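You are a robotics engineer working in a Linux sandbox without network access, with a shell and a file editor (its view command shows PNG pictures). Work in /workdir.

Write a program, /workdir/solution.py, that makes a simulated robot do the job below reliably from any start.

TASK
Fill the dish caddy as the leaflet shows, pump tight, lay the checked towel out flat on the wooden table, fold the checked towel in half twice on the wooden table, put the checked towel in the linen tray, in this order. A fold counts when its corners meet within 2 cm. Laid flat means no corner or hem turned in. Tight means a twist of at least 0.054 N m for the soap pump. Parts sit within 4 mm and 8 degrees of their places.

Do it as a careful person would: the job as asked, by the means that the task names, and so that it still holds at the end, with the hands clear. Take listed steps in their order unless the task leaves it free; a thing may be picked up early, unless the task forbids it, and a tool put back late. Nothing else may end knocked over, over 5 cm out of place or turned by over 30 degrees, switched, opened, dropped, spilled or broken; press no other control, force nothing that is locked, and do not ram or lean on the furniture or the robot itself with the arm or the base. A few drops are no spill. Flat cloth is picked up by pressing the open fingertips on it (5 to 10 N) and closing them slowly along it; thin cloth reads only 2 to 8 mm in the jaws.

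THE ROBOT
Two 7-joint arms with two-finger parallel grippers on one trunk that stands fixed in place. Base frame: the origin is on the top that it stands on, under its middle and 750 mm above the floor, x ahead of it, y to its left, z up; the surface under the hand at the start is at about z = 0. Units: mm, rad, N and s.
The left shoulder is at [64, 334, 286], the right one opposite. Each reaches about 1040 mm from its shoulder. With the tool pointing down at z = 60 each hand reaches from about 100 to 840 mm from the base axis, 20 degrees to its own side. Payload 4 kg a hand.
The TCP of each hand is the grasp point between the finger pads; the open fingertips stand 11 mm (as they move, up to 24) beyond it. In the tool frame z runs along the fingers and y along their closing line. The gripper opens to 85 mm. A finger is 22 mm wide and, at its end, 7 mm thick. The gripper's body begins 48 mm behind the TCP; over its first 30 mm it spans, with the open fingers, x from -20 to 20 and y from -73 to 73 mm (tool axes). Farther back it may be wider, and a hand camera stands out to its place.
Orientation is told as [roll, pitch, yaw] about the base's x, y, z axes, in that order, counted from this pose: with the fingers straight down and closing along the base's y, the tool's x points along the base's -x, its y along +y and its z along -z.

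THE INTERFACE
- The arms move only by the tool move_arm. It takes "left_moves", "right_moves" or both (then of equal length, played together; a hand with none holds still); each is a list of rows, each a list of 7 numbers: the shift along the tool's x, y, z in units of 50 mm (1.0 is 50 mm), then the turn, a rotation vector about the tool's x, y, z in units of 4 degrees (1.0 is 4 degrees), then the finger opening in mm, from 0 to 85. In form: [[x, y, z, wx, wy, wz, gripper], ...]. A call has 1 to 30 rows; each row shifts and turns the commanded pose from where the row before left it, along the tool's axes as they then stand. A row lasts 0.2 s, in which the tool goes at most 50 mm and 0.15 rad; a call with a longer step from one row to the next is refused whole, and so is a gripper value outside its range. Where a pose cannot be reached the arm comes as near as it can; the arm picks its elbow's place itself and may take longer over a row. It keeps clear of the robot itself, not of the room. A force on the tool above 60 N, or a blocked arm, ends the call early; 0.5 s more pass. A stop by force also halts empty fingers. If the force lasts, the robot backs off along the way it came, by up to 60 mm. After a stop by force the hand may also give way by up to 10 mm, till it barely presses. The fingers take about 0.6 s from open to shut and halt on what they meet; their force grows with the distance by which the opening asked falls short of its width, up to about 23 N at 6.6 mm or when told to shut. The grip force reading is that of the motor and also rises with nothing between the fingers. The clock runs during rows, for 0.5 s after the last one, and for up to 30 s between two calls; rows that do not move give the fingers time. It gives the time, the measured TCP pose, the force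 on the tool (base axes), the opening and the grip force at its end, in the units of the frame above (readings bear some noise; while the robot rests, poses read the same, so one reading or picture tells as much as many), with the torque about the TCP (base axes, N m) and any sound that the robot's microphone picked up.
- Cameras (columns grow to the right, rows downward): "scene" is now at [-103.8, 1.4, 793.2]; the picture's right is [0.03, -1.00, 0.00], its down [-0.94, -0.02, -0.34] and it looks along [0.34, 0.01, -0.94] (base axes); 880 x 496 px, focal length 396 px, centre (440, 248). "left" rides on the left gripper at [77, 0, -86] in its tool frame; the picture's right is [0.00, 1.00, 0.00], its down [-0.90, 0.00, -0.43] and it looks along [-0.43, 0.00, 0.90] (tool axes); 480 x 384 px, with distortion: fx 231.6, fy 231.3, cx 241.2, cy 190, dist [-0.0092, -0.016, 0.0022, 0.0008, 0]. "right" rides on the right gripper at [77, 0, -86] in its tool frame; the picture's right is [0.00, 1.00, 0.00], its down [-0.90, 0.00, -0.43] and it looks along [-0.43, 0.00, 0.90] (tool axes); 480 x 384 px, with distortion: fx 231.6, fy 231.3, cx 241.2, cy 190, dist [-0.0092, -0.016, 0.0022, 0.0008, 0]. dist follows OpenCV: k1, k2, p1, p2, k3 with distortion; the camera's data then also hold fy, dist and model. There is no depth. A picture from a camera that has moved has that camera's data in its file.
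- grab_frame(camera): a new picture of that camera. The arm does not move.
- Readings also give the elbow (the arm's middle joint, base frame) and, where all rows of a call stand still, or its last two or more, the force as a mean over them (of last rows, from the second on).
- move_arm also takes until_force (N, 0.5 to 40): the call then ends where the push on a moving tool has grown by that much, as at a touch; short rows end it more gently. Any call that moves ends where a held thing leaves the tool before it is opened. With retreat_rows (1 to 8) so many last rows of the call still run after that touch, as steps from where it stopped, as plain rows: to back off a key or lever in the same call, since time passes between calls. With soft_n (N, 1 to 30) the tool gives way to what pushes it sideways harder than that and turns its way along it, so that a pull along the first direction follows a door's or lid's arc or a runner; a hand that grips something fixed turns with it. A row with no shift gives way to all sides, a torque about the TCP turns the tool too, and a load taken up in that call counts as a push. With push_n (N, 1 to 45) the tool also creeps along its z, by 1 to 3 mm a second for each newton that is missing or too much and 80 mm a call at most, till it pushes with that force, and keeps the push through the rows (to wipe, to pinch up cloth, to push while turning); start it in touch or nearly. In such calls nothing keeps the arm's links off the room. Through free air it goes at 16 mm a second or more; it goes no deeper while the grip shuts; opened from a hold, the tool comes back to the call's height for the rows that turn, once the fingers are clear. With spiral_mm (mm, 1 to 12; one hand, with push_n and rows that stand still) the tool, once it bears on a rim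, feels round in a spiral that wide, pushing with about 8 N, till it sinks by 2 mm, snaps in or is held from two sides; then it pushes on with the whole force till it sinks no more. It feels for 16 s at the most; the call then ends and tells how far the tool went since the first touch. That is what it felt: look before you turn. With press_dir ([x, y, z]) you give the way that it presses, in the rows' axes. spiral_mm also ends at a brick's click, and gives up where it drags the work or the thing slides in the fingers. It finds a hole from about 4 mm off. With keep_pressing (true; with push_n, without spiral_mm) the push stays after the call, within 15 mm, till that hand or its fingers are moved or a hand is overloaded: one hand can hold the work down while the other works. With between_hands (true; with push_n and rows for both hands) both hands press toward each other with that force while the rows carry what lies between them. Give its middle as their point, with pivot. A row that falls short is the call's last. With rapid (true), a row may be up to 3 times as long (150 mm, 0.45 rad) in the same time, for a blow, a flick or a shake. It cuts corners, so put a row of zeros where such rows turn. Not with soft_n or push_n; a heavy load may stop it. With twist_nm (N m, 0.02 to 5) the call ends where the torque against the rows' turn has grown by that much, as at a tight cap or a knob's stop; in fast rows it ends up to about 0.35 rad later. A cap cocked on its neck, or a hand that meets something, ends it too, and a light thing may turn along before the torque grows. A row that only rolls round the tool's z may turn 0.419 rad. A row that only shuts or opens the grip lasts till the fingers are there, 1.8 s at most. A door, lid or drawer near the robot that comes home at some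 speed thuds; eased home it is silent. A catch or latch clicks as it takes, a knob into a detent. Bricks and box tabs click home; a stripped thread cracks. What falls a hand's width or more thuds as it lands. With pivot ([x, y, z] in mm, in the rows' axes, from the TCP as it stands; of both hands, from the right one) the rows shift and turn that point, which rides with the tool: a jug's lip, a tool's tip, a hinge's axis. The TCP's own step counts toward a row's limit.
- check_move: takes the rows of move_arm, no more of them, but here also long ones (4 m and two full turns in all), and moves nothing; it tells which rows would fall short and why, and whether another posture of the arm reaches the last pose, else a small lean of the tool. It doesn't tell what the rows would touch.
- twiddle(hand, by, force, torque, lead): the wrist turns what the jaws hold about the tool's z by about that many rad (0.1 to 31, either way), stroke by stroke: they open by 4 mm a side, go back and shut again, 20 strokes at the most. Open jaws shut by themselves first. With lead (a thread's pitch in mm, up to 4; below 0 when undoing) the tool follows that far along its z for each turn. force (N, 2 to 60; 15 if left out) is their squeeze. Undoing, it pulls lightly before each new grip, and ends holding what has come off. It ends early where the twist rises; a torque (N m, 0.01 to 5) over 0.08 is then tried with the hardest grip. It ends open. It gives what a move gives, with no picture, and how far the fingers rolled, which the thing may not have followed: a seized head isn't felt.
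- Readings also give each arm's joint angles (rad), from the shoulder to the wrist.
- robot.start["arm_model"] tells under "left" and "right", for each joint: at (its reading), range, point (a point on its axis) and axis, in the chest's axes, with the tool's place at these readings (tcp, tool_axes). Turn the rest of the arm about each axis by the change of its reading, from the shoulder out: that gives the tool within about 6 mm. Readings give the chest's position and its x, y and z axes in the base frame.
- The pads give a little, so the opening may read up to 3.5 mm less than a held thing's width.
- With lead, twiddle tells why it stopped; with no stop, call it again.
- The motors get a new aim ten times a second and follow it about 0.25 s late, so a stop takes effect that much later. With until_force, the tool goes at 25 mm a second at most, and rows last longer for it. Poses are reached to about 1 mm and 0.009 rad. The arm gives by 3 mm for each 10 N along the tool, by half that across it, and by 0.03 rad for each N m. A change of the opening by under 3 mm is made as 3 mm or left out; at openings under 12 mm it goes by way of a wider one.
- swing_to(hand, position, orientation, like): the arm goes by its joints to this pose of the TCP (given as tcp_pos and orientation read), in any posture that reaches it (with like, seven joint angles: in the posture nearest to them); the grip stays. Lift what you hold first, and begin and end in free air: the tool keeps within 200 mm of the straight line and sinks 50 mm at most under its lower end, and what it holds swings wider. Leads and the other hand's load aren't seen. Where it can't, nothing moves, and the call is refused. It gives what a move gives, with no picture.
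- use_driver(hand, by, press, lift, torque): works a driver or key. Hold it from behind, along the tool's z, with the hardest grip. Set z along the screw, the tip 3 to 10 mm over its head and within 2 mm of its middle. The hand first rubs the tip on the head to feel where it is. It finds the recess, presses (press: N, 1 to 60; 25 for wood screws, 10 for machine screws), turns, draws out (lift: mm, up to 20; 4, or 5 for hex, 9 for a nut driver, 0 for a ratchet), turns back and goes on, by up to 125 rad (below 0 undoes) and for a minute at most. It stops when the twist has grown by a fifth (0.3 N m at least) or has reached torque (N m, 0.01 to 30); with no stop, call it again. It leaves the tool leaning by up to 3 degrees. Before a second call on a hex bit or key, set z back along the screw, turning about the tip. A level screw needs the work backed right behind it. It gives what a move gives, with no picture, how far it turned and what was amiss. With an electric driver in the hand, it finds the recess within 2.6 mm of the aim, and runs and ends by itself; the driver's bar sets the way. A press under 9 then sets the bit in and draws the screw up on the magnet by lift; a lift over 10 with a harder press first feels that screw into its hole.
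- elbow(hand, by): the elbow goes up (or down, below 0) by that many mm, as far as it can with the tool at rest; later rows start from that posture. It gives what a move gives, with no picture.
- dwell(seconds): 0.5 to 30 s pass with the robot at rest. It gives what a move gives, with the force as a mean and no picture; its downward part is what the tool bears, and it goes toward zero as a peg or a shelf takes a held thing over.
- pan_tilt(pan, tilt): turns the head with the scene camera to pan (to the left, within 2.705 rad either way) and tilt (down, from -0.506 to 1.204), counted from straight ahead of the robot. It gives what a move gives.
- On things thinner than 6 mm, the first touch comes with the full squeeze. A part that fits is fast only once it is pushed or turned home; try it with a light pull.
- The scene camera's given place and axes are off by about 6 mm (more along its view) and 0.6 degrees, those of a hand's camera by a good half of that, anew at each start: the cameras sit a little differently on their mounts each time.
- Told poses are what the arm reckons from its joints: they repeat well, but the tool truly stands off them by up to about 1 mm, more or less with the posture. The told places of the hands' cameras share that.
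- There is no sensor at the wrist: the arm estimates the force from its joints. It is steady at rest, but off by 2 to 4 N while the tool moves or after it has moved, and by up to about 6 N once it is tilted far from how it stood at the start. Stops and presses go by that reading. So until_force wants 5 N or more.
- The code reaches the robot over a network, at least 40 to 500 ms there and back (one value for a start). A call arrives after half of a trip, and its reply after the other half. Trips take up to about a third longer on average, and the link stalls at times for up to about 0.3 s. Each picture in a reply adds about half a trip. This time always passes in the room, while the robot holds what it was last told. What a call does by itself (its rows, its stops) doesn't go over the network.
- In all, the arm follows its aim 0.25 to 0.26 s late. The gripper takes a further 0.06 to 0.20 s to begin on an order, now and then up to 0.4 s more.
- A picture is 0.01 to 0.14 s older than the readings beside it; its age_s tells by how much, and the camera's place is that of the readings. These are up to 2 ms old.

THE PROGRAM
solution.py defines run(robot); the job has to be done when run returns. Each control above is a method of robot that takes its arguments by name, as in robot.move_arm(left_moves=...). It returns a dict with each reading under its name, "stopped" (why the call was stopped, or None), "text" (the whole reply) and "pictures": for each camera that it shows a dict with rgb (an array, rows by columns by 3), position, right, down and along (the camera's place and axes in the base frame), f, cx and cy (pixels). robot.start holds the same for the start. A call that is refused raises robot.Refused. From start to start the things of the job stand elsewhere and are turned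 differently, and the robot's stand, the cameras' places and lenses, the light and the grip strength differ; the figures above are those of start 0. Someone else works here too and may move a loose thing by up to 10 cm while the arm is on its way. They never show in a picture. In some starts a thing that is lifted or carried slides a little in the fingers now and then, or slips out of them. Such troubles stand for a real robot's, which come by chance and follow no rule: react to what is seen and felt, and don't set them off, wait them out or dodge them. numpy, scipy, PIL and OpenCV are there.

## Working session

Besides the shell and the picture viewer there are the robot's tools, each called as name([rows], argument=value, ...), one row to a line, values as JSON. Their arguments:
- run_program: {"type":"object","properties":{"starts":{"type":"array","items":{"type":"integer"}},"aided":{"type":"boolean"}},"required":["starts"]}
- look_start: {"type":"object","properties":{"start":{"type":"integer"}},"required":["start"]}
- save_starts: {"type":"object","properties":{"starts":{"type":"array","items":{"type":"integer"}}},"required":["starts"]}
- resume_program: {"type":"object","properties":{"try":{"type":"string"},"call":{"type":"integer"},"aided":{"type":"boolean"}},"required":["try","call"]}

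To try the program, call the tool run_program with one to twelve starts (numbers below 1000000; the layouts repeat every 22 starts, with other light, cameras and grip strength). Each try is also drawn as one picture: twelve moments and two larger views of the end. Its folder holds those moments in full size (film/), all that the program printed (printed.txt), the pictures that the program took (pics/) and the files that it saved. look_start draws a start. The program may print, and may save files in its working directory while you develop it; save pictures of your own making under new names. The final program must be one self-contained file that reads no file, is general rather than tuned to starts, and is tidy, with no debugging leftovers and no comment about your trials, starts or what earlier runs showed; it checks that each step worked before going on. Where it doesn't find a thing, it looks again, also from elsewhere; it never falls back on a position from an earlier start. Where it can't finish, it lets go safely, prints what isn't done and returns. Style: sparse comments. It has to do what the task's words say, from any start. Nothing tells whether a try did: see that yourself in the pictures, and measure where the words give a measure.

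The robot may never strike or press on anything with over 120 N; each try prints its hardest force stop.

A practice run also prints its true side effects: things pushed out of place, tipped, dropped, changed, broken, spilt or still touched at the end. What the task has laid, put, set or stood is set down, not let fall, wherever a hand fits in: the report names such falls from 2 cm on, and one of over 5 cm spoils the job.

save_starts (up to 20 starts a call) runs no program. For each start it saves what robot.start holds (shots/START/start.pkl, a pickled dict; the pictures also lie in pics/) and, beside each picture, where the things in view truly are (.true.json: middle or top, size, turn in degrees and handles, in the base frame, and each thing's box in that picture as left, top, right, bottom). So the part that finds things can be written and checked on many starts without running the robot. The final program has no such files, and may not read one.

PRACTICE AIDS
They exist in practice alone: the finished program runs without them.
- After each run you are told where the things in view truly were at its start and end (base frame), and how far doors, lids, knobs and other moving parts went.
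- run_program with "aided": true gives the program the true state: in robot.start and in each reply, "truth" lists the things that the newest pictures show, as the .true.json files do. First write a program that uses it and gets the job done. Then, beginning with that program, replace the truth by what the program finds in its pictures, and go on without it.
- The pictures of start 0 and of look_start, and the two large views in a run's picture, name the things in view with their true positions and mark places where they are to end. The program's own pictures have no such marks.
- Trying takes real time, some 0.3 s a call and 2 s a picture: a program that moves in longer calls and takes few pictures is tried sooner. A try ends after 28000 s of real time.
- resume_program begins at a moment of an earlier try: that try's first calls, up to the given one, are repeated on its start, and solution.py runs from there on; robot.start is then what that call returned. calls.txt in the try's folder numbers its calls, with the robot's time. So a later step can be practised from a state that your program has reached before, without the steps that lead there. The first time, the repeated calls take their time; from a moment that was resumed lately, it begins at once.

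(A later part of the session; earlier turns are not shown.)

```bash
cd /workdir; ls; ls dev; wc -l dev/*.py; cat dev/mk.sh; cat dev/core.py
```

```text
dev
out
pics
runs
shots
solution.py
start0
base0.py
caddy.py
cloth.py
core.py
dbg.py
exp_move.py
exp_survey.py
mk.sh
mont.py
parts.py
run_caddy.py
shapes.py
sheet.py
t1.py
t10.py
t11.py
t12.py
t13.py
t14.py
t15.py
t2.py
t3.py
t4.py
t5.py
t6.py
t7.py
t8.py
t9.py
tr.py
util.py
zoom.py
   24 dev/base0.py
  271 dev/caddy.py
  153 dev/cloth.py
  362 dev/core.py
   28 dev/dbg.py
   73 dev/exp_move.py
   19 dev/exp_survey.py
   18 dev/mont.py
  178 dev/parts.py
    3 dev/run_caddy.py
  264 dev/shapes.py
   18 dev/sheet.py
   11 dev/t1.py
   28 dev/t10.py
    7 dev/t11.py
   36 dev/t12.py
   13 dev/t13.py
   16 dev/t14.py
   10 dev/t15.py
   18 dev/t2.py
   14 dev/t3.py
   13 dev/t4.py
   17 dev/t5.py
   10 dev/t6.py
   63 dev/t7.py
    8 dev/t8.py
   21 dev/t9.py
   18 dev/tr.py
   10 dev/util.py
   25 dev/zoom.py
 1749 total
cd /workdir/dev; cat core.py shapes.py parts.py caddy.py "$@" > ../solution.py; python3 -m pyflakes ../solution.py 2>/dev/null | head; python3 -c "import ast;ast.parse(open('../solution.py').read())"
import collections
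import functools
import itertools
import math

import cv2
import numpy as np
from scipy import ndimage, optimize, spatial
from scipy.spatial.transform import Rotation

UP = np.array([0.0, 0.0, 1.0])
POINTING_DOWN = np.diag([-1.0, 1.0, -1.0])
HANDS = ("left", "right")
OPEN = 85.0
WRIST = 309.0
LENS = np.array([77.0, 0.0, -86.0])


class Failed(Exception):
    """A step did not work."""


class Slipped(Failed):
    """A held thing left the fingers."""


# ---------------------------------------------------------------- geometry

def vec(*a):
    return np.array(a, float)


def norm(v):
    return float(np.linalg.norm(v))


def unit(v):
    return np.asarray(v, float) / max(norm(v), 1e-9)


def rot(v):
    return Rotation.from_rotvec(np.asarray(v, float)).as_matrix()


def rotvec(R):
    return Rotation.from_matrix(R).as_rotvec()


def rz(a):
    c, s = math.cos(a), math.sin(a)
    return np.array([[c, -s, 0], [s, c, 0], [0, 0, 1.0]])


def heading(v):
    return math.atan2(v[1], v[0])


def flat(a):
    return vec(math.cos(a), math.sin(a), 0)


def wrap(a, period=2 * math.pi):
    return (a + period / 2) % period - period / 2


def at_height(p, z):
    return vec(p[0], p[1], z)


def level_grid(low, high, res, z):
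    x, y = np.meshgrid(np.arange(low[0], high[0], res), np.arange(low[1], high[1], res), indexing="ij")
    return np.stack([x, y, np.full(x.shape, float(z))], -1)


def disc(radius):
    n = 2 * int(round(radius)) + 1
    return cv2.getStructuringElement(cv2.MORPH_ELLIPSE, (n, n))


def down(yaw=0.0, lean=0.0):
    """Tool axes: fingers down, their tips leaning by `lean` toward the heading `yaw`."""
    return rz(yaw) @ rot([0, -lean, 0]) @ POINTING_DOWN


def spin_between(A, B):
    rel = B @ A.T
    return math.atan2(rel[1, 0] - rel[0, 1], rel[0, 0] + rel[1, 1])


def blend(start, goal, fractions, laps=0):
    """Poses on the straight line, with `laps` more turns about the vertical, and the angle turned."""
    (p0, R0), (p1, R1) = start, goal
    spin = spin_between(R0, R1)
    rest = rotvec(rz(-spin) @ R1 @ R0.T)
    spin += laps * 2 * math.pi
    return [(p0 + (p1 - p0) * t, rz(spin * t) @ rot(rest * t) @ R0) for t in fractions], abs(spin) + norm(rest)


def eased(n):
    t = np.arange(1, n + 1) / n
    return t * t * (3 - 2 * t)


# ---------------------------------------------------------------- the robot

def tip_length(width):
    """How far the fingertips stand beyond the TCP."""
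    return 24 - 13 * ((width - 10) / 75) ** 2


def hand_blocks(width):
    """Convex pieces of fingers and palm in the tool frame, as (z, y from, y to, half x) sections."""
    e, g = tip_length(width), width / 2
    finger = [[(e, g, g + 7, 11), (e - 18, g, g + 13, 11), (e - 38, g, g + 15, 11)],
              [(e - 36, g + 1, g + 17, 14), (e - 50, g + 1, g + 23, 17), (e - 62, g + 1, g + 31, 18)],
              [(e - 52, g, g + 20, 19), (-80, 8, 48 + g * 0.6, 19), (-100, 8, 48 + g * 0.4, 19)]]
    blocks = [[(x, s * y, z) for z, a, b, half in part for y in (a, b) for x in (-half, half)]
              for part in finger for s in (-1, 1)]
    blocks.append([(x, y, z) for z, half in ((-48, 20), (-100, 36)) for y in (-32, 32) for x in (-half, half)])
    return [np.array(b, float) for b in blocks]


class Arm:
    """Kinematics of one arm."""

    def __init__(self, model, chest):
        self.zero = np.array(model["at"])
        self.limit = np.array(model["range"])
        self.point = np.array(model["point"]) + chest
        self.axis = np.array([unit(a) for a in model["axis"]])
        self.tcp = np.array(model["tcp"]) + chest
        self.axes = np.array(model["tool_axes"]).T

    def forward(self, q):
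        turns = Rotation.from_rotvec(self.axis * (q - self.zero)[:, None]).as_matrix()
        R, t, points, axes = np.eye(3), np.zeros(3), [], []
        for p, a, T in zip(self.point, self.axis, turns):
            points.append(R @ p + t)
            axes.append(R @ a)
            t = R @ (p - T @ p) + t
            R = R @ T
        return R @ self.tcp + t, R @ self.axes, np.array(points), np.array(axes)

    def follow(self, q, p, R, steps=8):
        """The joint angles nearest to q that reach the pose, and the miss in mm."""
        miss = 1e9
        for _ in range(steps):
            tp, tR, points, axes = self.forward(q)
            err = np.r_[p - tp, 300 * rotvec(R @ tR.T)]
            miss = norm(err)
            if miss < 0.5:
                break
            J = np.vstack([np.cross(axes, tp - points).T, 300 * axes.T])
            step = J.T @ np.linalg.solve(J @ J.T + 100 * np.eye(6), err)
            q = q + step * min(1, 0.5 / max(norm(step), 1e-9))
        return q, miss

    def margin(self, q):
        return float(np.min(np.minimum(q - self.limit[:, 0], self.limit[:, 1] - q)))

    def solve(self, p, R):
        """The elbow-up posture for a pose and its margin to the joints' ends (below 0: out of reach)."""
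        out = heading(p - WRIST * R[:, 2] - self.point[0])
        q = vec(out * np.sign(self.axis[0, 2]), 0.4, 0, 1.6, 0, 1.15, 0)
        _, tR, _, axes = self.forward(q)
        q[6] = spin_between(tR, R) * np.sign(axes[6, 2])
        q, miss = self.follow(q, p, R, 25)
        q = wrap(q)
        return q, min(self.margin(q), q[3] - 0.3) if miss < 2 else -1.0


class View:
    """A picture with its camera."""

    def __init__(self, picture):
        self.tool = None
        self.rgb = np.ascontiguousarray(picture["rgb"])
        self.h, self.w = self.rgb.shape[:2]
        self.pos = np.array(picture["position"], float)
        u, _, vt = np.linalg.svd(np.array([picture[k] for k in ("right", "down", "along")], float).T)
        self.R = u @ vt
        self.f = vec(picture["f"], picture.get("fy", picture["f"]))
        self.c = vec(picture["cx"], picture["cy"]) - 0.5
        self.dist = np.array(picture.get("dist", np.zeros(5)), float)
        self.told = self.pos, self.R
        self.free = np.ones((self.h, self.w), np.uint8)

    def mount(self, offset):
        """Corrects the camera's place by a shift (mm) and a turn (mrad) in its own axes."""
        pos, R = self.told
        self.pos, self.R = pos + R @ offset[:3], R @ rot(offset[3:] / 1000)

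    def mask_hand(self, p, R, width):
        self.tool = p, R
        for block in hand_blocks(width):
            hull = cv2.convexHull(np.clip(self.project(p + block @ R.T), -2000, 2000).astype(np.int32))
            cv2.fillConvexPoly(self.free, hull, 0)
        self.free = cv2.erode(self.free, disc(10))

    def sees(self, P):
        uv = self.project(P)
        u, v = np.rint(uv[..., 0]).astype(int), np.rint(uv[..., 1]).astype(int)
        inside = (u >= 2) & (u < self.w - 2) & (v >= 2) & (v < self.h - 2) & ((P - self.pos) @ self.R[:, 2] > 20)
        return inside & (self.free[np.clip(v, 0, self.h - 1), np.clip(u, 0, self.w - 1)] > 0)

    def distort(self, n):
        k1, k2, p1, p2, k3 = self.dist
        x, y = n[..., 0], n[..., 1]
        r2 = np.minimum(x * x + y * y, 2.2)
        k = 1 + r2 * (k1 + r2 * (k2 + r2 * k3))
        return np.stack([x * k + 2 * p1 * x * y + p2 * (r2 + 2 * x * x),
                         y * k + 2 * p2 * x * y + p1 * (r2 + 2 * y * y)], -1)

    def project(self, P):
        c = (np.asarray(P, float) - self.pos) @ self.R
        return self.distort(c[..., :2] / np.maximum(c[..., 2:], 1.0)) * self.f + self.c

    def rays(self, uv):
        goal = (np.asarray(uv, float) - self.c) / self.f
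        n = goal.copy()
        for _ in range(6):
            n += goal - self.distort(n)
        d = np.concatenate([n, np.ones(n.shape[:-1] + (1,))], -1) @ self.R.T
        return d / np.linalg.norm(d, axis=-1, keepdims=True)

    def on_plane(self, uv, z=0.0):
        d = self.rays(uv)
        return self.pos + d * (z - self.pos[2]) / np.minimum(d[..., 2:], -1e-3)


class Rig:
    """Moves the hands along poses and takes pictures."""

    def __init__(self, robot):
        self.robot = robot
        self.now = robot.start
        chest = np.array(robot.start["chest position"])
        self.arm = {h: Arm(robot.start["arm_model"][h], chest) for h in HANDS}
        self.grip = {h: OPEN if self.width(h) > 20 else 0.0 for h in HANDS}
        self.offset = {camera: np.zeros(6) for camera in HANDS + ("scene",)}

    def pos(self, hand):
        return np.array(self.now[hand + "_tcp_pos"], float)

    def axes(self, hand):
        return Rotation.from_euler("xyz", self.now[hand + "_orientation"]).as_matrix() @ POINTING_DOWN

    def pose(self, hand):
        return self.pos(hand), self.axes(hand)

    def joints(self, hand):
        return np.array(self.now[hand + "_joint angles"], float)

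    def width(self, hand):
        return self.now[hand + "_width"]

    def force(self, hand):
        return np.array(self.now[hand + "_wrist_force"], float)

    def call(self, name, **args):
        try:
            self.now = getattr(self.robot, name)(**args)
        except self.robot.Refused as why:
            raise Failed(f"{name} was refused: {why}")
        stopped = self.now["stopped"]
        if stopped and "left the tool" in stopped:
            raise Slipped(stopped)
        return stopped

    def look(self, camera):
        view = View(self.robot.grab_frame(camera=camera)["pictures"][camera])
        view.mount(self.offset[camera])
        if camera in HANDS:
            view.mask_hand(*self.pose(camera), self.width(camera))
        return view

    def trace(self, paths, grips=None, **options):
        """Sends each hand through its list of poses, one row each. Returns why it stopped, if it did."""
        rows = {}
        for hand, poses in paths.items():
            p0, R0 = self.pose(hand)
            rows[hand] = []
            for i, (p, R) in enumerate(poses):
                grip = self.grip[hand] if grips is None else grips[i]
                row = *(R0.T @ (p - p0) / 50), *(rotvec(R0.T @ R) / math.radians(4)), grip
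                rows[hand].append([float(x) for x in row])
                p0, R0 = p, R
            self.grip[hand] = rows[hand][-1][-1]
        for i in range(0, max(map(len, rows.values())), 30):
            stopped = self.call("move_arm", **{h + "_moves": r[i:i + 30] for h, r in rows.items()}, **options)
            if stopped:
                return stopped
        return None

    def route(self, hand, goal):
        """Which way round the wrist should turn: (margin to the joints' ends, laps, angle)."""
        arm, start, options = self.arm[hand], self.pose(hand), []
        for laps in (0, 1, -1):
            angle = blend(start, goal, [], laps)[1]
            if laps and (angle > 7.5 or options[0][0] >= 0):
                continue
            n = math.ceil(max(angle / 0.4, norm(goal[0] - start[0]) / 70, 1))
            q, worst = self.joints(hand), 0.0
            for p, R in blend(start, goal, np.arange(1, n + 1) / n, laps)[0]:
                q, miss = arm.follow(q, p, R)
                worst = min(worst, arm.margin(q), 0 if miss < 3 else -1)
            options.append((worst, laps, angle))
        return max(options, key=lambda o: o[0] - 0.01 * o[2])

    def move(self, goals, step=45, ease=False, **options):
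        """Straight lines to a pose for one hand or both. A stop that was not asked for is a failure."""
        routes = {h: self.route(h, goal) for h, goal in goals.items()}
        rows = max(max(norm(goals[h][0] - self.pos(h)) / step, r[2] / 0.14) for h, r in routes.items())
        n = max(1, math.ceil(rows * (1.5 if ease else 1)))
        fractions = eased(n) if ease else np.arange(1, n + 1) / n
        stopped = self.trace({h: blend(self.pose(h), goal, fractions, routes[h][1])[0]
                              for h, goal in goals.items()}, **options)
        if options:
            return stopped
        if stopped:
            raise Failed(stopped)
        for hand, (p, R) in goals.items():
            if norm(self.pos(hand) - p) > 12 or norm(rotvec(self.axes(hand).T @ R)) > 0.12:
                raise Failed(f"the {hand} hand fell short of its goal")
        return None

    def shift(self, hands, by, **options):
        return self.move({h: (self.pos(h) + by, self.axes(h)) for h in hands}, **options)

    def set_grip(self, hands, width):
        self.trace({h: [self.pose(h)] for h in hands}, [width])

    def raise_elbow(self, hand):
        best = self.arm[hand].forward(self.arm[hand].solve(*self.pose(hand))[0])[2][3]
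        elbow = np.array(self.now[hand + "_elbow"])
        if norm(elbow - best) > 110 and best[2] > elbow[2] + 10:
            self.call("elbow", hand=hand, by=float(best[2] - elbow[2]))

    def fly(self, goals, height):
        """Up to a safe height, across, and down to the goals."""
        low = {h: (at_height(self.pos(h), height), self.axes(h)) for h in goals if self.pos(h)[2] < height - 5}
        if low:
            self.move(low)
        across = {h: (at_height(p, max(p[2], height)), R) for h, (p, R) in goals.items()}
        for hand, (p, R) in across.items():
            self.raise_elbow(hand)
            if self.route(hand, (p, R))[0] < -0.08:
                self.swing(hand, p, R)
        self.move(across)
        for hand in goals:
            self.raise_elbow(hand)
        if any(p[2] < height for p, _ in goals.values()):
            self.move(goals)

    def swing(self, hand, p, R):
        """Changes the arm's posture by its joints, well above the table."""
        high = 330
        if self.pos(hand)[2] < high - 5:
            self.move({hand: (at_height(self.pos(hand), high), self.axes(hand))})
        p = at_height(p, max(p[2], high))
        self.call("swing_to", hand=hand, position=p.tolist(), like=self.arm[hand].solve(p, R)[0].tolist(),
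                  orientation=Rotation.from_matrix(R @ POINTING_DOWN).as_euler("xyz").tolist())
```

```bash
cd /workdir; cat dev/shapes.py; cat dev/parts.py
```

```text
# ---------------------------------------------------------------- rigid things

def box(size, middle=(0, 0, 0)):
    return np.array([(x, y, z) for x in (-1, 1) for y in (-1, 1) for z in (-1, 1)]) * vec(*size) / 2 + middle


def lathe(*rings, middle=(0, 0, 0), sides=32):
    """Points of a round solid from (radius, height) pairs."""
    return np.array([r * flat(a) + z * UP for r, z in rings for a in np.arange(sides) * 2 * math.pi / sides]) + middle


def pillow(size, radius, middle=(0, 0, 0)):
    """Points of a box with round edges."""
    return np.array([c + radius * unit(np.sign(c) * d) for c in box(vec(*size) - 2 * radius)
                     for d in itertools.product((0, 1), repeat=3) if any(d)]) + middle


def frame(size, middle):
    return box((*size, 0), middle)[[0, 2, 6, 4]]


class Shape:
    """Convex solids, each with a tone, and closed lines that show on their tops."""

    def __init__(self, solids, marks=(), spacing=4.5):
        self.corners = np.vstack([points for points, _ in solids])
        self.tones = [tone for _, tone in solids]
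        self.planes, self.cores, edges = [], [], []
        for k, (points, _) in enumerate(solids):
            hull = spatial.ConvexHull(points)
            self.planes.append(np.unique(hull.equations.round(5), axis=0))
            self.cores.append(points.mean(0) + 0.55 * (points[::len(points) // 17 | 1] - points.mean(0)))
            normal = hull.equations[:, :3]
            for i, (face, near) in enumerate(zip(hull.simplices, hull.neighbors)):
                edges += [(*points[np.delete(face, n)], normal[i], normal[j], k)
                          for n, j in enumerate(near) if j > i and normal[i] @ normal[j] < 0.9999]
        edges += [(a, b, UP, 0 * UP, -1) for line in marks for a, b in zip(line, np.roll(line, 1, 0))]
        samples = [(a + (b - a) * (i + 0.5) / n, (b - a) / n, one, other, vec(k, 0, 0))
                   for a, b, one, other, k in edges for n in [math.ceil(norm(b - a) / spacing)] for i in range(n)]
        self.point, self.step, self.one, self.other, owner = np.array(samples).transpose(1, 0, 2)
        self.owner = owner[:, 0].astype(int)
        self.sharp = np.sum(self.one * self.other, 1) < 0.8


class Thing:
    """A shape at a place."""

    def __init__(self, shape, p=(0, 0, 0), R=np.eye(3)):
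        self.shape, self.p, self.R, self.score = shape, np.array(p, float), R, 0.0

    def world(self, P):
        return self.p + np.asarray(P) @ self.R.T

    def own(self, P):
        return (P - self.p) @ self.R

    def nudged(self, x):
        return Thing(self.shape, self.p + x[:3], rot(x[3:6] / 1000) @ self.R)

    def on(self, frame):
        return Thing(self.shape, frame.world(self.p), frame.R @ self.R)

    def within(self, frame):
        return Thing(self.shape, frame.own(self.p), frame.R.T @ self.R)

    def tilt(self):
        return math.acos(np.clip(self.R[2, 2], -1, 1))

    def distance(self, P):
        P = self.own(P)
        return np.min([(P @ planes[:, :3].T + planes[:, 3]).max(-1) for planes in self.shape.planes], 0)

    def hides(self, P, eye):
        P, eye, hidden = self.own(P), self.own(eye), np.zeros(len(P), bool)
        for planes in self.shape.planes:
            start = P @ planes[:, :3].T + planes[:, 3] + 0.15
            slope = (eye - P) @ planes[:, :3].T + 1e-9
            cut = -start / slope
            hidden |= np.where(slope < 0, cut, 0).max(1).clip(0) < np.where(slope > 0, cut, 1).min(1)
        return hidden

    def contour(self, eye, others=()):
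        """Which edge samples show from the eye, and which of them bound their solid."""
        s = self.shape
        to = self.own(eye) - s.point
        one, other = np.sum(s.one * to, 1) > 0, np.sum(s.other * to, 1) > 0
        index = np.flatnonzero((one != other) | (one & other & s.sharp))
        for thing in (self, *others):
            index = index[~thing.hides(self.world(s.point[index]), eye)]
        return index, (one != other)[index] & (s.owner[index] >= 0)


def ramp(x, low, high):
    return np.clip((x - low) / (high - low), 0, 1)


def features(view):
    """A picture's shades for finding edges, and how much each pixel looks like each tone."""
    c = cv2.GaussianBlur(view.rgb.astype(np.float32), (0, 0), 0.6)
    log = np.log(c + 8)
    light, red, yellow, blue = log.mean(2), log[..., 0] - log[..., 1], log[..., 1] - log[..., 2], log[..., 2].copy()
    grey = ramp(yellow, 0.3, 0.18) * ramp(red, 0.35, 0.2)
    return {"shades": np.dstack([c.mean(2), c[..., 0] - c[..., 1], c[..., 2] - c[..., 1]]),
            "grey": grey,
            "cream": ramp(light - np.median(light[view.free > 0]), 0, 0.35) * grey,
            "white": ramp(cv2.morphologyEx(blue, cv2.MORPH_TOPHAT, disc(9)), 0.1, 0.4) * grey,
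            "black": ramp(light, 4.5, 3.8) * ramp(red, 0.5, 0.3),
            "wood": ramp(yellow, 0.14, 0.26) * ramp(red, 0.65, 0.5),
            "pink": ramp(red, 0.18, 0.32) * ramp(yellow, 0.12, 0.02),
            "orange": ramp(red, 0.36, 0.56) * ramp(yellow, 0.05, 0.2)}


def pick(image, uv):
    uv = uv.astype(np.float32)
    return cv2.remap(image, uv[..., 0], uv[..., 1], cv2.INTER_LINEAR)


class Match:
    """A thing's contour in a picture, each sample snapped to the best edge across it."""

    def __init__(self, thing, view, reach, others=()):
        s, f = thing.shape, features(view)
        index, bounding = thing.contour(view.pos, others)
        seen = view.sees(thing.world(s.point[index]))
        index, bounding = index[seen], bounding[seen]
        self.view, self.own = view, s.point[index]
        P = thing.world(self.own)
        self.uv = view.project(P)
        t = view.project(P + s.step[index] @ thing.R.T) - self.uv
        length = np.linalg.norm(t, axis=1) + 1e-6
        t /= length[:, None]
        self.normal = np.c_[t[:, 1], -t[:, 0]]
        inside = view.project(thing.world(np.array([c.mean(0) for c in s.cores])[s.owner[index]]))
        self.normal *= np.sign(np.sum(self.normal * (self.uv - inside), 1) + 1e-9)[:, None]
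        self.length = length * ((P - view.pos) @ view.R[:, 2]) / view.f[0]
        self.off = self.strength = np.zeros(len(index))
        if not len(index):
            return
        steps = np.arange(-reach - 1.5, reach + 1.6, 0.5)
        line = self.uv[:, None] + steps[:, None] * self.normal[:, None]
        shades = sum(pick(f["shades"], line + a * t[:, None]) for a in (-1, 0, 1)) / 3
        edge = np.linalg.norm(shades[:, 2:] - shades[:, :-2], axis=2) / (shades[..., 0].mean(1, keepdims=True) + 15)
        liking = np.sqrt(edge) * np.exp(-(steps[1:-1] / reach) ** 2)
        for k, tone in enumerate(s.tones):
            rows = bounding & (s.owner[index] == k)
            if rows.any():
                within, without = (pick(f[tone], line[rows, 1:-1] + d * self.normal[rows, None]) for d in (-1.5, 1.5))
                liking[rows] *= 0.3 + 0.3 * within + np.maximum(within - without, 0)
        peak = (edge[:, 1:-1] >= edge[:, 2:]) & (edge[:, 1:-1] >= edge[:, :-2])
        k = np.argmax(liking[:, 1:-1] * peak, 1) + 1
        a, b, c = (edge[np.arange(len(k)), k + d] for d in (-1, 0, 1))
        self.off = np.clip(steps[k + 1] + 0.25 * (a - c) / np.minimum(a - 2 * b + c, -1e-9), -reach, reach)
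        self.strength = peak.any(1) * b * b / (b * b + 0.05 ** 2)

    def misses(self, thing):
        return np.sum((self.view.project(thing.world(self.own)) - self.uv) * self.normal, 1) - self.off


def settle(place, spread, views, others=(), reaches=(6, 4, 3, 2, 1.5)):
    """The parameters x, each of a likely size `spread`, with which the thing place(x) fits the pictures."""
    x, spread = np.zeros(len(spread)), np.array(spread, float)
    for reach in reaches:
        matches = [Match(place(x), view, reach, others) for view in views]
        weight = np.concatenate([m.strength * m.length for m in matches]) / 30
        misses = [np.concatenate([m.misses(thing) for m in matches])
                  for thing in map(place, [x, *(x + np.eye(len(x)) * 1e-3)])]
        r, J, dx = misses[0], (np.array(misses[1:]) - misses[0]).T / 1e-3, 0 * x
        for _ in range(5):
            w = weight / (1 + ((r + J @ dx) / (reach / 2.5)) ** 2) ** 2
            dx = -np.linalg.solve(J.T @ (J * w[:, None]) + np.diag(spread ** -2), J.T @ (w * r) + x / spread ** 2)
        x = x + dx
    return rate(place(x), views, others)


def rate(thing, views, others=()):
    """Scores a thing from 0 to 1 by the edges and tones at its place."""
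    matches = [Match(thing, view, 2, others) for view in views]
    length = np.concatenate([m.length for m in matches])
    edges = length @ np.concatenate([m.strength * np.exp(-m.off ** 2) for m in matches]) / (length.sum() + 40)
    tones = []
    for core, tone in zip(thing.shape.cores, thing.shape.tones):
        P, values = thing.world(core), []
        for view in views:
            seen = view.sees(P) & ~np.any([o.hides(P, view.pos) for o in others], 0)
            values += list(pick(features(view)[tone], view.project(P)[None])[0][seen])
        tones += [np.mean(values)] if values else []
    thing.score = float(edges * math.sqrt(np.mean(tones))) if tones else 0.0
    return thing


def refine(thing, views, others=(), spread=(10, 10, 6, 150, 150, 200)):
    return settle(thing.nudged, spread, views, others)


class Evidence:
    """The edges and tones of several pictures, gathered in a block of space over the table."""

    STOREY, WAYS = 4.0, 8

    def __init__(self, views, low, high, tones, res=2.5, top=108):
        self.low, self.res = vec(*low[:2], 0), res
        self.grid = level_grid(low, high, res, 0)
        levels = np.arange(0, top, self.STOREY)
        self.edges = np.zeros((len(levels), self.WAYS, *self.grid.shape[:2]), np.float32)
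        self.tones = {tone: np.zeros_like(self.edges[:, 0]) for tone in tones}
        for k, z in enumerate(levels):
            count = np.zeros(self.grid.shape[:2], np.float32)
            for view in views:
                uv, seen = view.project(self.grid + z * UP), view.sees(self.grid + z * UP)
                shades = pick(features(view)["shades"], uv)
                gx, gy = (g / (cv2.blur(shades[..., 0], (5, 5))[..., None] + 15) for g in np.gradient(shades, axis=(0, 1)))
                xx, yy, xy = ((a * b).sum(2) for a, b in ((gx, gx), (gy, gy), (gx, gy)))
                for way in range(self.WAYS):
                    a = 2 * math.pi * way / self.WAYS
                    across = np.maximum((yy - xx) * math.cos(a) - 2 * xy * math.sin(a) - 0.5 * (xx + yy), 0)
                    self.edges[k, way] += seen * cv2.dilate(across / (across + 0.06 ** 2 + 0.1 * (xx + yy)), disc(1))
                for tone in tones:
                    self.tones[tone][k] += seen * pick(features(view)[tone], uv)
                count += seen
            for volume in (self.edges, *self.tones.values()):
                volume[k] /= np.maximum(count, min(2, len(views)))

    def gather(self, layers, P, weights):
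        total = np.zeros(self.grid.shape[:2], np.float32)
        nx, ny = total.shape
        for layer, (i, j), w in zip(layers, np.rint(P[:, :2] / self.res).astype(int), weights / np.sum(weights)):
            if abs(i) < nx and abs(j) < ny:
                total[max(-i, 0):nx - max(i, 0), max(-j, 0):ny - max(j, 0)] += \
                    w * layer[max(i, 0):nx + min(i, 0), max(j, 0):ny + min(j, 0)]
        return total

    def level(self, P):
        return np.clip(np.rint(P[:, 2] / self.STOREY).astype(int), 0, len(self.edges) - 1)

    def guesses(self, shape, rests, count):
        """The likeliest poses of a shape among its ways to rest: (axes, turns about the vertical, floors)."""
        found = []
        for rest, yaws, floors in rests:
            index = Thing(shape, R=rest).contour(UP * 5000)[0]
            step = shape.step[index] @ rest.T
            index = index[np.abs(step[:, 2]) < 0.7 * np.linalg.norm(step, axis=1)]
            index = index[::len(index) // 90 + 1]
            for yaw, floor in itertools.product(yaws, floors):
                R = rz(yaw) @ rest
                thing = Thing(shape, UP * (floor - (shape.corners @ R[2]).min()), R)
                P, step = thing.world(shape.point[index]), shape.step[index] @ R.T
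                ways = np.rint(np.arctan2(step[:, 1], step[:, 0]) / math.pi * self.WAYS).astype(int) % self.WAYS
                score = self.gather([self.edges[k, w] for k, w in zip(self.level(P), ways)], P, np.linalg.norm(step, axis=1))
                cores = [(thing.world(core[::2]), tone) for core, tone in zip(shape.cores, shape.tones)]
                P = np.vstack([core for core, _ in cores])
                score *= self.gather([self.tones[tone][k] for core, tone in cores for k in self.level(core)], P, np.ones(len(P)))
                for _ in range(2):
                    i, j = np.unravel_index(np.argmax(score), score.shape)
                    found.append(Thing(shape, thing.p + self.grid[i, j], R))
                    found[-1].score = float(score[i, j])
                    score[max(i - 6, 0):i + 7, max(j - 6, 0):j + 7] = 0
        best = []
        for thing in sorted(found, key=lambda t: -t.score):
            if len(best) < count and sum(norm(thing.p - b.p) < 20 for b in best) < 0.6 * count:
                best.append(thing)
        return best


# ---------------------------------------------------------------- the caddy and its parts

def turns(period, step):
    return np.radians(np.arange(0, period, step))


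def tipped(degrees, roll=0):
    return rot([0, math.radians(degrees), 0]) @ rz(math.radians(roll))


RING, SLOT, POCKET = vec(0, -64.5, 14), vec(0, -4.3, 14), vec(0, 67.9, 14)
FLOORS = (0, 8)
BOARD_SOLIDS = [(box((320, 220, 8), (105.4, 0, 4)), "grey"), (box((24, 24, 62), (130, 75, 39)), "grey")]
CADDY_SOLIDS = [(box((78, 126.5, 28), (0, 35.75, 22)), "cream"), (box((78, 71.5, 6), (0, -63.25, 11)), "cream"),
                (lathe((32.3, 0), (32.3, 13.8), middle=RING), "cream")]
OPENINGS = [frame((67, 31), SLOT + 22 * UP), frame((48.2, 48.2), POCKET + 22 * UP), lathe((28.3, 13.8), middle=RING)]
BOARD, CADDY, STATION = Shape(BOARD_SOLIDS), Shape(CADDY_SOLIDS, OPENINGS), Shape(BOARD_SOLIDS + CADDY_SOLIDS, OPENINGS)
# What stands round the board: the leaflet behind the caddy, the wall and the table.
SURROUNDINGS = Shape([(np.vstack([box((250, 520, 0), (-190, -90, 0)), box((60, 520, 0), (-240, -90, 280))]), None),
                      (box((900, 20, 900), (100, -365, 450)), None), (box((1200, 1200, 20), (100, 0, -10)), None)],
                     spacing=500)


Grasp = collections.namedtuple("Grasp", "p R width rank")


def grasps(sides, holds, leans=range(-60, 61, 10)):
    """Tool poses in a part's frame, from (heading, width there) and (height between the pads, tips beyond it)."""
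    return [Grasp(height * UP + (beyond - tip_length(width)) * R[:, 2], R, width, rank)
            for yaw, width in sides for lean in leans for R in [down(yaw, math.radians(lean))]
            for rank, (height, beyond) in enumerate(holds)]


def all_round(width, step=15):
    return [(a, width) for a in turns(360, step)]


# rests: (axes, turns about the vertical, heights of the floor); rims: how far above its seat it may catch;
# alike: turns that leave a seated part the same; shoves: more grasps, for moving it to where there is room.
Part = collections.namedtuple("Part", "name shape rests seat rims alike grasps shoves")
ROUND = [rz(a) for a in turns(360, 15)]
SQUARE = [rz(a) for a in turns(360, 90)]
LYING = (-105, -90, 90, 105)
CUP = Part(
    "drip cup", Shape([(lathe((27.2, -15), (27.7, 15.4)), "grey")], [lathe((25.3, 15.4))]),
    [(tipped(0), [0], FLOORS), (tipped(15), turns(360, 45), [0]), (tipped(90), turns(360, 15), FLOORS)],
    RING + 15 * UP, [14], ROUND, grasps(all_round(55), [(8, 5), (12, 2)]), grasps(all_round(55), [(0, 8)], LYING))
BRUSH = Part(
    "palm brush", Shape([(lathe((21.2, -33), (21.2, -10.5)), "wood"), (lathe((22, -10.5), (22, 0)), "wood"),
                         (lathe((9.5, 0), (15.6, 14), (16, 27), (10, 33)), "wood")]),
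    [(tipped(0), [0], FLOORS), (tipped(19), turns(360, 30), [0]), (tipped(90), turns(360, 15), FLOORS)],
    RING + 37 * UP, [26], ROUND, grasps(all_round(32), [(21, 11), (21, 6)]), grasps(all_round(44), [(-8, 8)], LYING))
SPONGE = Part(
    "sponge", Shape([(pillow((63.6, 27.6, 51.4), 3.5), "pink")]),
    [(tipped(*t), turns(180, 10), FLOORS) for t in ((0, 0), (90, 0), (90, 90))] +
    [(tipped(*t), turns(360, 12), [0]) for t in ((14, 90), (10, 0))],
    SLOT + 26 * UP, [22], SQUARE[::2], grasps(list(zip(turns(360, 90), (28, 64, 28, 64))), [(12, 11), (14, 4)]),
    grasps(list(zip(turns(360, 90), (28, 64, 28, 64))), [(0, 7), (14, 7)], LYING))
FLASK = Part(
    "flask", Shape([(pillow((45.8, 45.8, 80), 4, (0, 0, -8.5)), "orange"), (lathe((11, 31.5), (11, 48.2)), "orange")],
                   [lathe((7, 48.2))]),
    [(tipped(0), turns(90, 10), FLOORS), (tipped(12), turns(360, 15), [0]), (tipped(90), turns(360, 10), FLOORS)],
    POCKET + 48.5 * UP, [22], SQUARE, grasps(all_round(46, 90), [(12, 14), (16, 8)]),
    grasps(all_round(46, 90), [(-8, 10), (12, 10), (-28, 10)], LYING) + grasps(all_round(22, 30), [(41, 6)], [0]))
PUMP = Part(
    "pump", Shape([(lathe((14.7, -8.8), (14.7, 8.8), sides=20), "black"),
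                   (lathe((4.2, 8.8), (4.2, 25.3), sides=12), "black"),
                   (lathe((8.6, 25.3), (8.6, 34.7), sides=16), "black"), (box((24, 6.5, 6.5), (20, 0, 31)), "black"),
                   (lathe((2.7, -68.5), (2.7, -8.8), sides=12), "white")]),
    [(tipped(t, roll), turns(360, 8), FLOORS) for t in (80, 92, 113) for roll in (-70, 70)] +
    [(tipped(90, 180), turns(360, 8), FLOORS)],
    POCKET + 100 * UP, [65, 6], ROUND, grasps(all_round(30, 10), [(0, 7), (0, 4)], (0, 20, 30, 40, 50, 60)),
    grasps(all_round(30, 10), [(0, 6), (-8, 6), (8, 6)], (-115, -90, -70, 70, 90, 115)) +
    grasps(all_round(5, 10), [(-23, 6), (-33, 6), (-45, 6), (-58, 6)], (-115, -90, 90, 115)))
PARTS = CUP, BRUSH, SPONGE, FLASK, PUMP


@functools.lru_cache(maxsize=None)
def hand_cloud(width):
    """Points on the fingers, palm, camera and wrist."""
    fine = [Shape([(block, None)], spacing=5 if i < 2 else 9).point for i, block in enumerate(hand_blocks(width))]
    camera = Shape([(box((62, 50, 50), (69, 0, -98)), None)], spacing=9).point
    wrist = lathe(*((44 if z > -170 else 52, z) for z in range(-95, -360, -22)), sides=16)
    return np.vstack([*fine, camera, wrist])


def room(points, things, enough=20.0):
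    """The least distance from these points to these things."""
    least = enough
    for thing in things:
        low, high = thing.shape.corners.min(0) - enough, thing.shape.corners.max(0) + enough
        own = thing.own(points)
        near = np.all((own > low) & (own < high), 1)
        if near.any():
            least = min(least, float(thing.distance(points[near]).min()))
    return least


def hand_room(p, R, widths, things):
    """The room round a hand that comes along its fingers to this pose, and opens or shuts there."""
    stages = [(0, w) for w in widths] + [(back, max(widths)) for back in (20, 45)]
    return room(np.vstack([p + (hand_cloud(w) - back * UP) @ R.T for back, w in stages]), things)


def eye(target, yaw, distance, slant=0.0):
    """The tool's pose that shows the target in the clear part of its picture, `slant` off the vertical."""
    R = down(yaw, slant - 0.18)
    return target - distance * (flat(yaw) * math.sin(slant) - UP * math.cos(slant)) - R @ LENS, R


def strain(R, gap):
    """What a tool pose costs: by its slant and its lack of room."""
    slant = 1 + R[2, 2]
    return slant + 4 * slant ** 2 + 4 * R[2, 1] ** 2 + 3 * math.exp(-gap / 2.5)


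def awkward(arm, p, R):
    """A cost for leaning the hand so that the wrist comes round the shoulder, where the elbow sinks."""
    return 3 * max(R[:, 2] @ flat(heading(p - arm.point[0])), 0) + 2 * max(R[1, 2], 0) * (p[0] < 330)


def plan(arm, choices, starts, ends, others):
    """The best way to bring a part from where it is to one of the ends: (start, grasp, opening, end), or None."""
    options = []
    for start, grasp in itertools.product(starts, choices):
        p, R = start.world(grasp.p), start.R @ grasp.R
        if R[2, 2] > -0.4 or abs(R[2, 1]) > 0.3 or room(p + hand_cloud(grasp.width + 5) @ R.T, [start]) < 1:
            continue
        for opening, cost in ((grasp.width + 18, 0), (grasp.width + 9, 0.4)):
            gap = hand_room(p, R, (grasp.width, opening), others)
            if gap > 1.5:
                cost += strain(R, gap) + 0.3 * grasp.rank + (grasp.width < 10)
                options += [(cost + strain(S, 20) + 0.08 * abs(spin_between(R, S)) + 4 * max(S[2, 0], 0),
                             start, grasp, opening, end)
                            for end in ends for S in [end.R @ grasp.R] if S[2, 2] < -0.45 and S[2, 0] < 0.45]
                break

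    @functools.lru_cache(maxsize=None)
    def reaches(*pose):
        p, R = vec(*pose[:3]), np.reshape(pose[3:], (3, 3))
        return all(arm.solve(p + offset, R)[1] > 0.07 for offset in (0, 70 * UP, -70 * R[:, 2]))

    best = math.inf, None
    for cost, start, grasp, opening, end in sorted(options, key=lambda o: o[0]):
        if cost > best[0] - 0.3:
            break
        poses = [(thing.world(grasp.p), thing.R @ grasp.R) for thing in (start, end)]
        if all(reaches(*p.round(), *R.round(3).flat) for p, R in poses):
            gap = hand_room(*poses[1], (grasp.width, grasp.width + 10), others)
            cost += 1.5 * math.exp(-gap / 2.5) + sum(awkward(arm, *pose) for pose in poses)
            if gap > 1.5 and cost < best[0]:
                best = cost, (start, grasp, opening, end)
    return best[1]


def plan_part(arm, part, thing, seat, station, others):
    """A plan into the seat or, failing that, to a free spot on the board from which there is one."""
    def both_ways(t):
        return [t, Thing(t.shape, t.p, t.R @ tipped(180))] if part is SPONGE else [t]

    seats = [Thing(part.shape, seat.p, seat.R @ turn) for turn in part.alike]
    direct = plan(arm, part.grasps, both_ways(thing), seats, others)
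    if direct:
        return direct, True
    axis = thing.R[:, 2]
    level = rot(unit(np.cross(UP, axis)) * ((thing.tilt() > 0.8) * math.pi / 2 - thing.tilt())) @ thing.R
    spots = [station.world((x, y, 8)) for x in (200, 160, 120) for y in (-45, -15, 15)]
    for spot, yaw in itertools.product(sorted(spots, key=lambda s: -room(s[None] + 20 * UP, others[3:], 110))[:3],
                                       (0.7, 1.2, -1.4, 2.4, -2.4)):
        R = rz(yaw - heading(axis)) @ level
        end = Thing(part.shape, spot - UP * (part.shape.corners @ R[2]).min(), R)
        if room(end.world(part.shape.point), others[3:]) > 10 and plan(arm, part.grasps, both_ways(end), seats, others):
            shove = plan(arm, part.grasps + part.shoves, [thing], [end], others)
            if shove:
                return shove, False
    raise Failed(f"there is no room to take the {part.name}")
```

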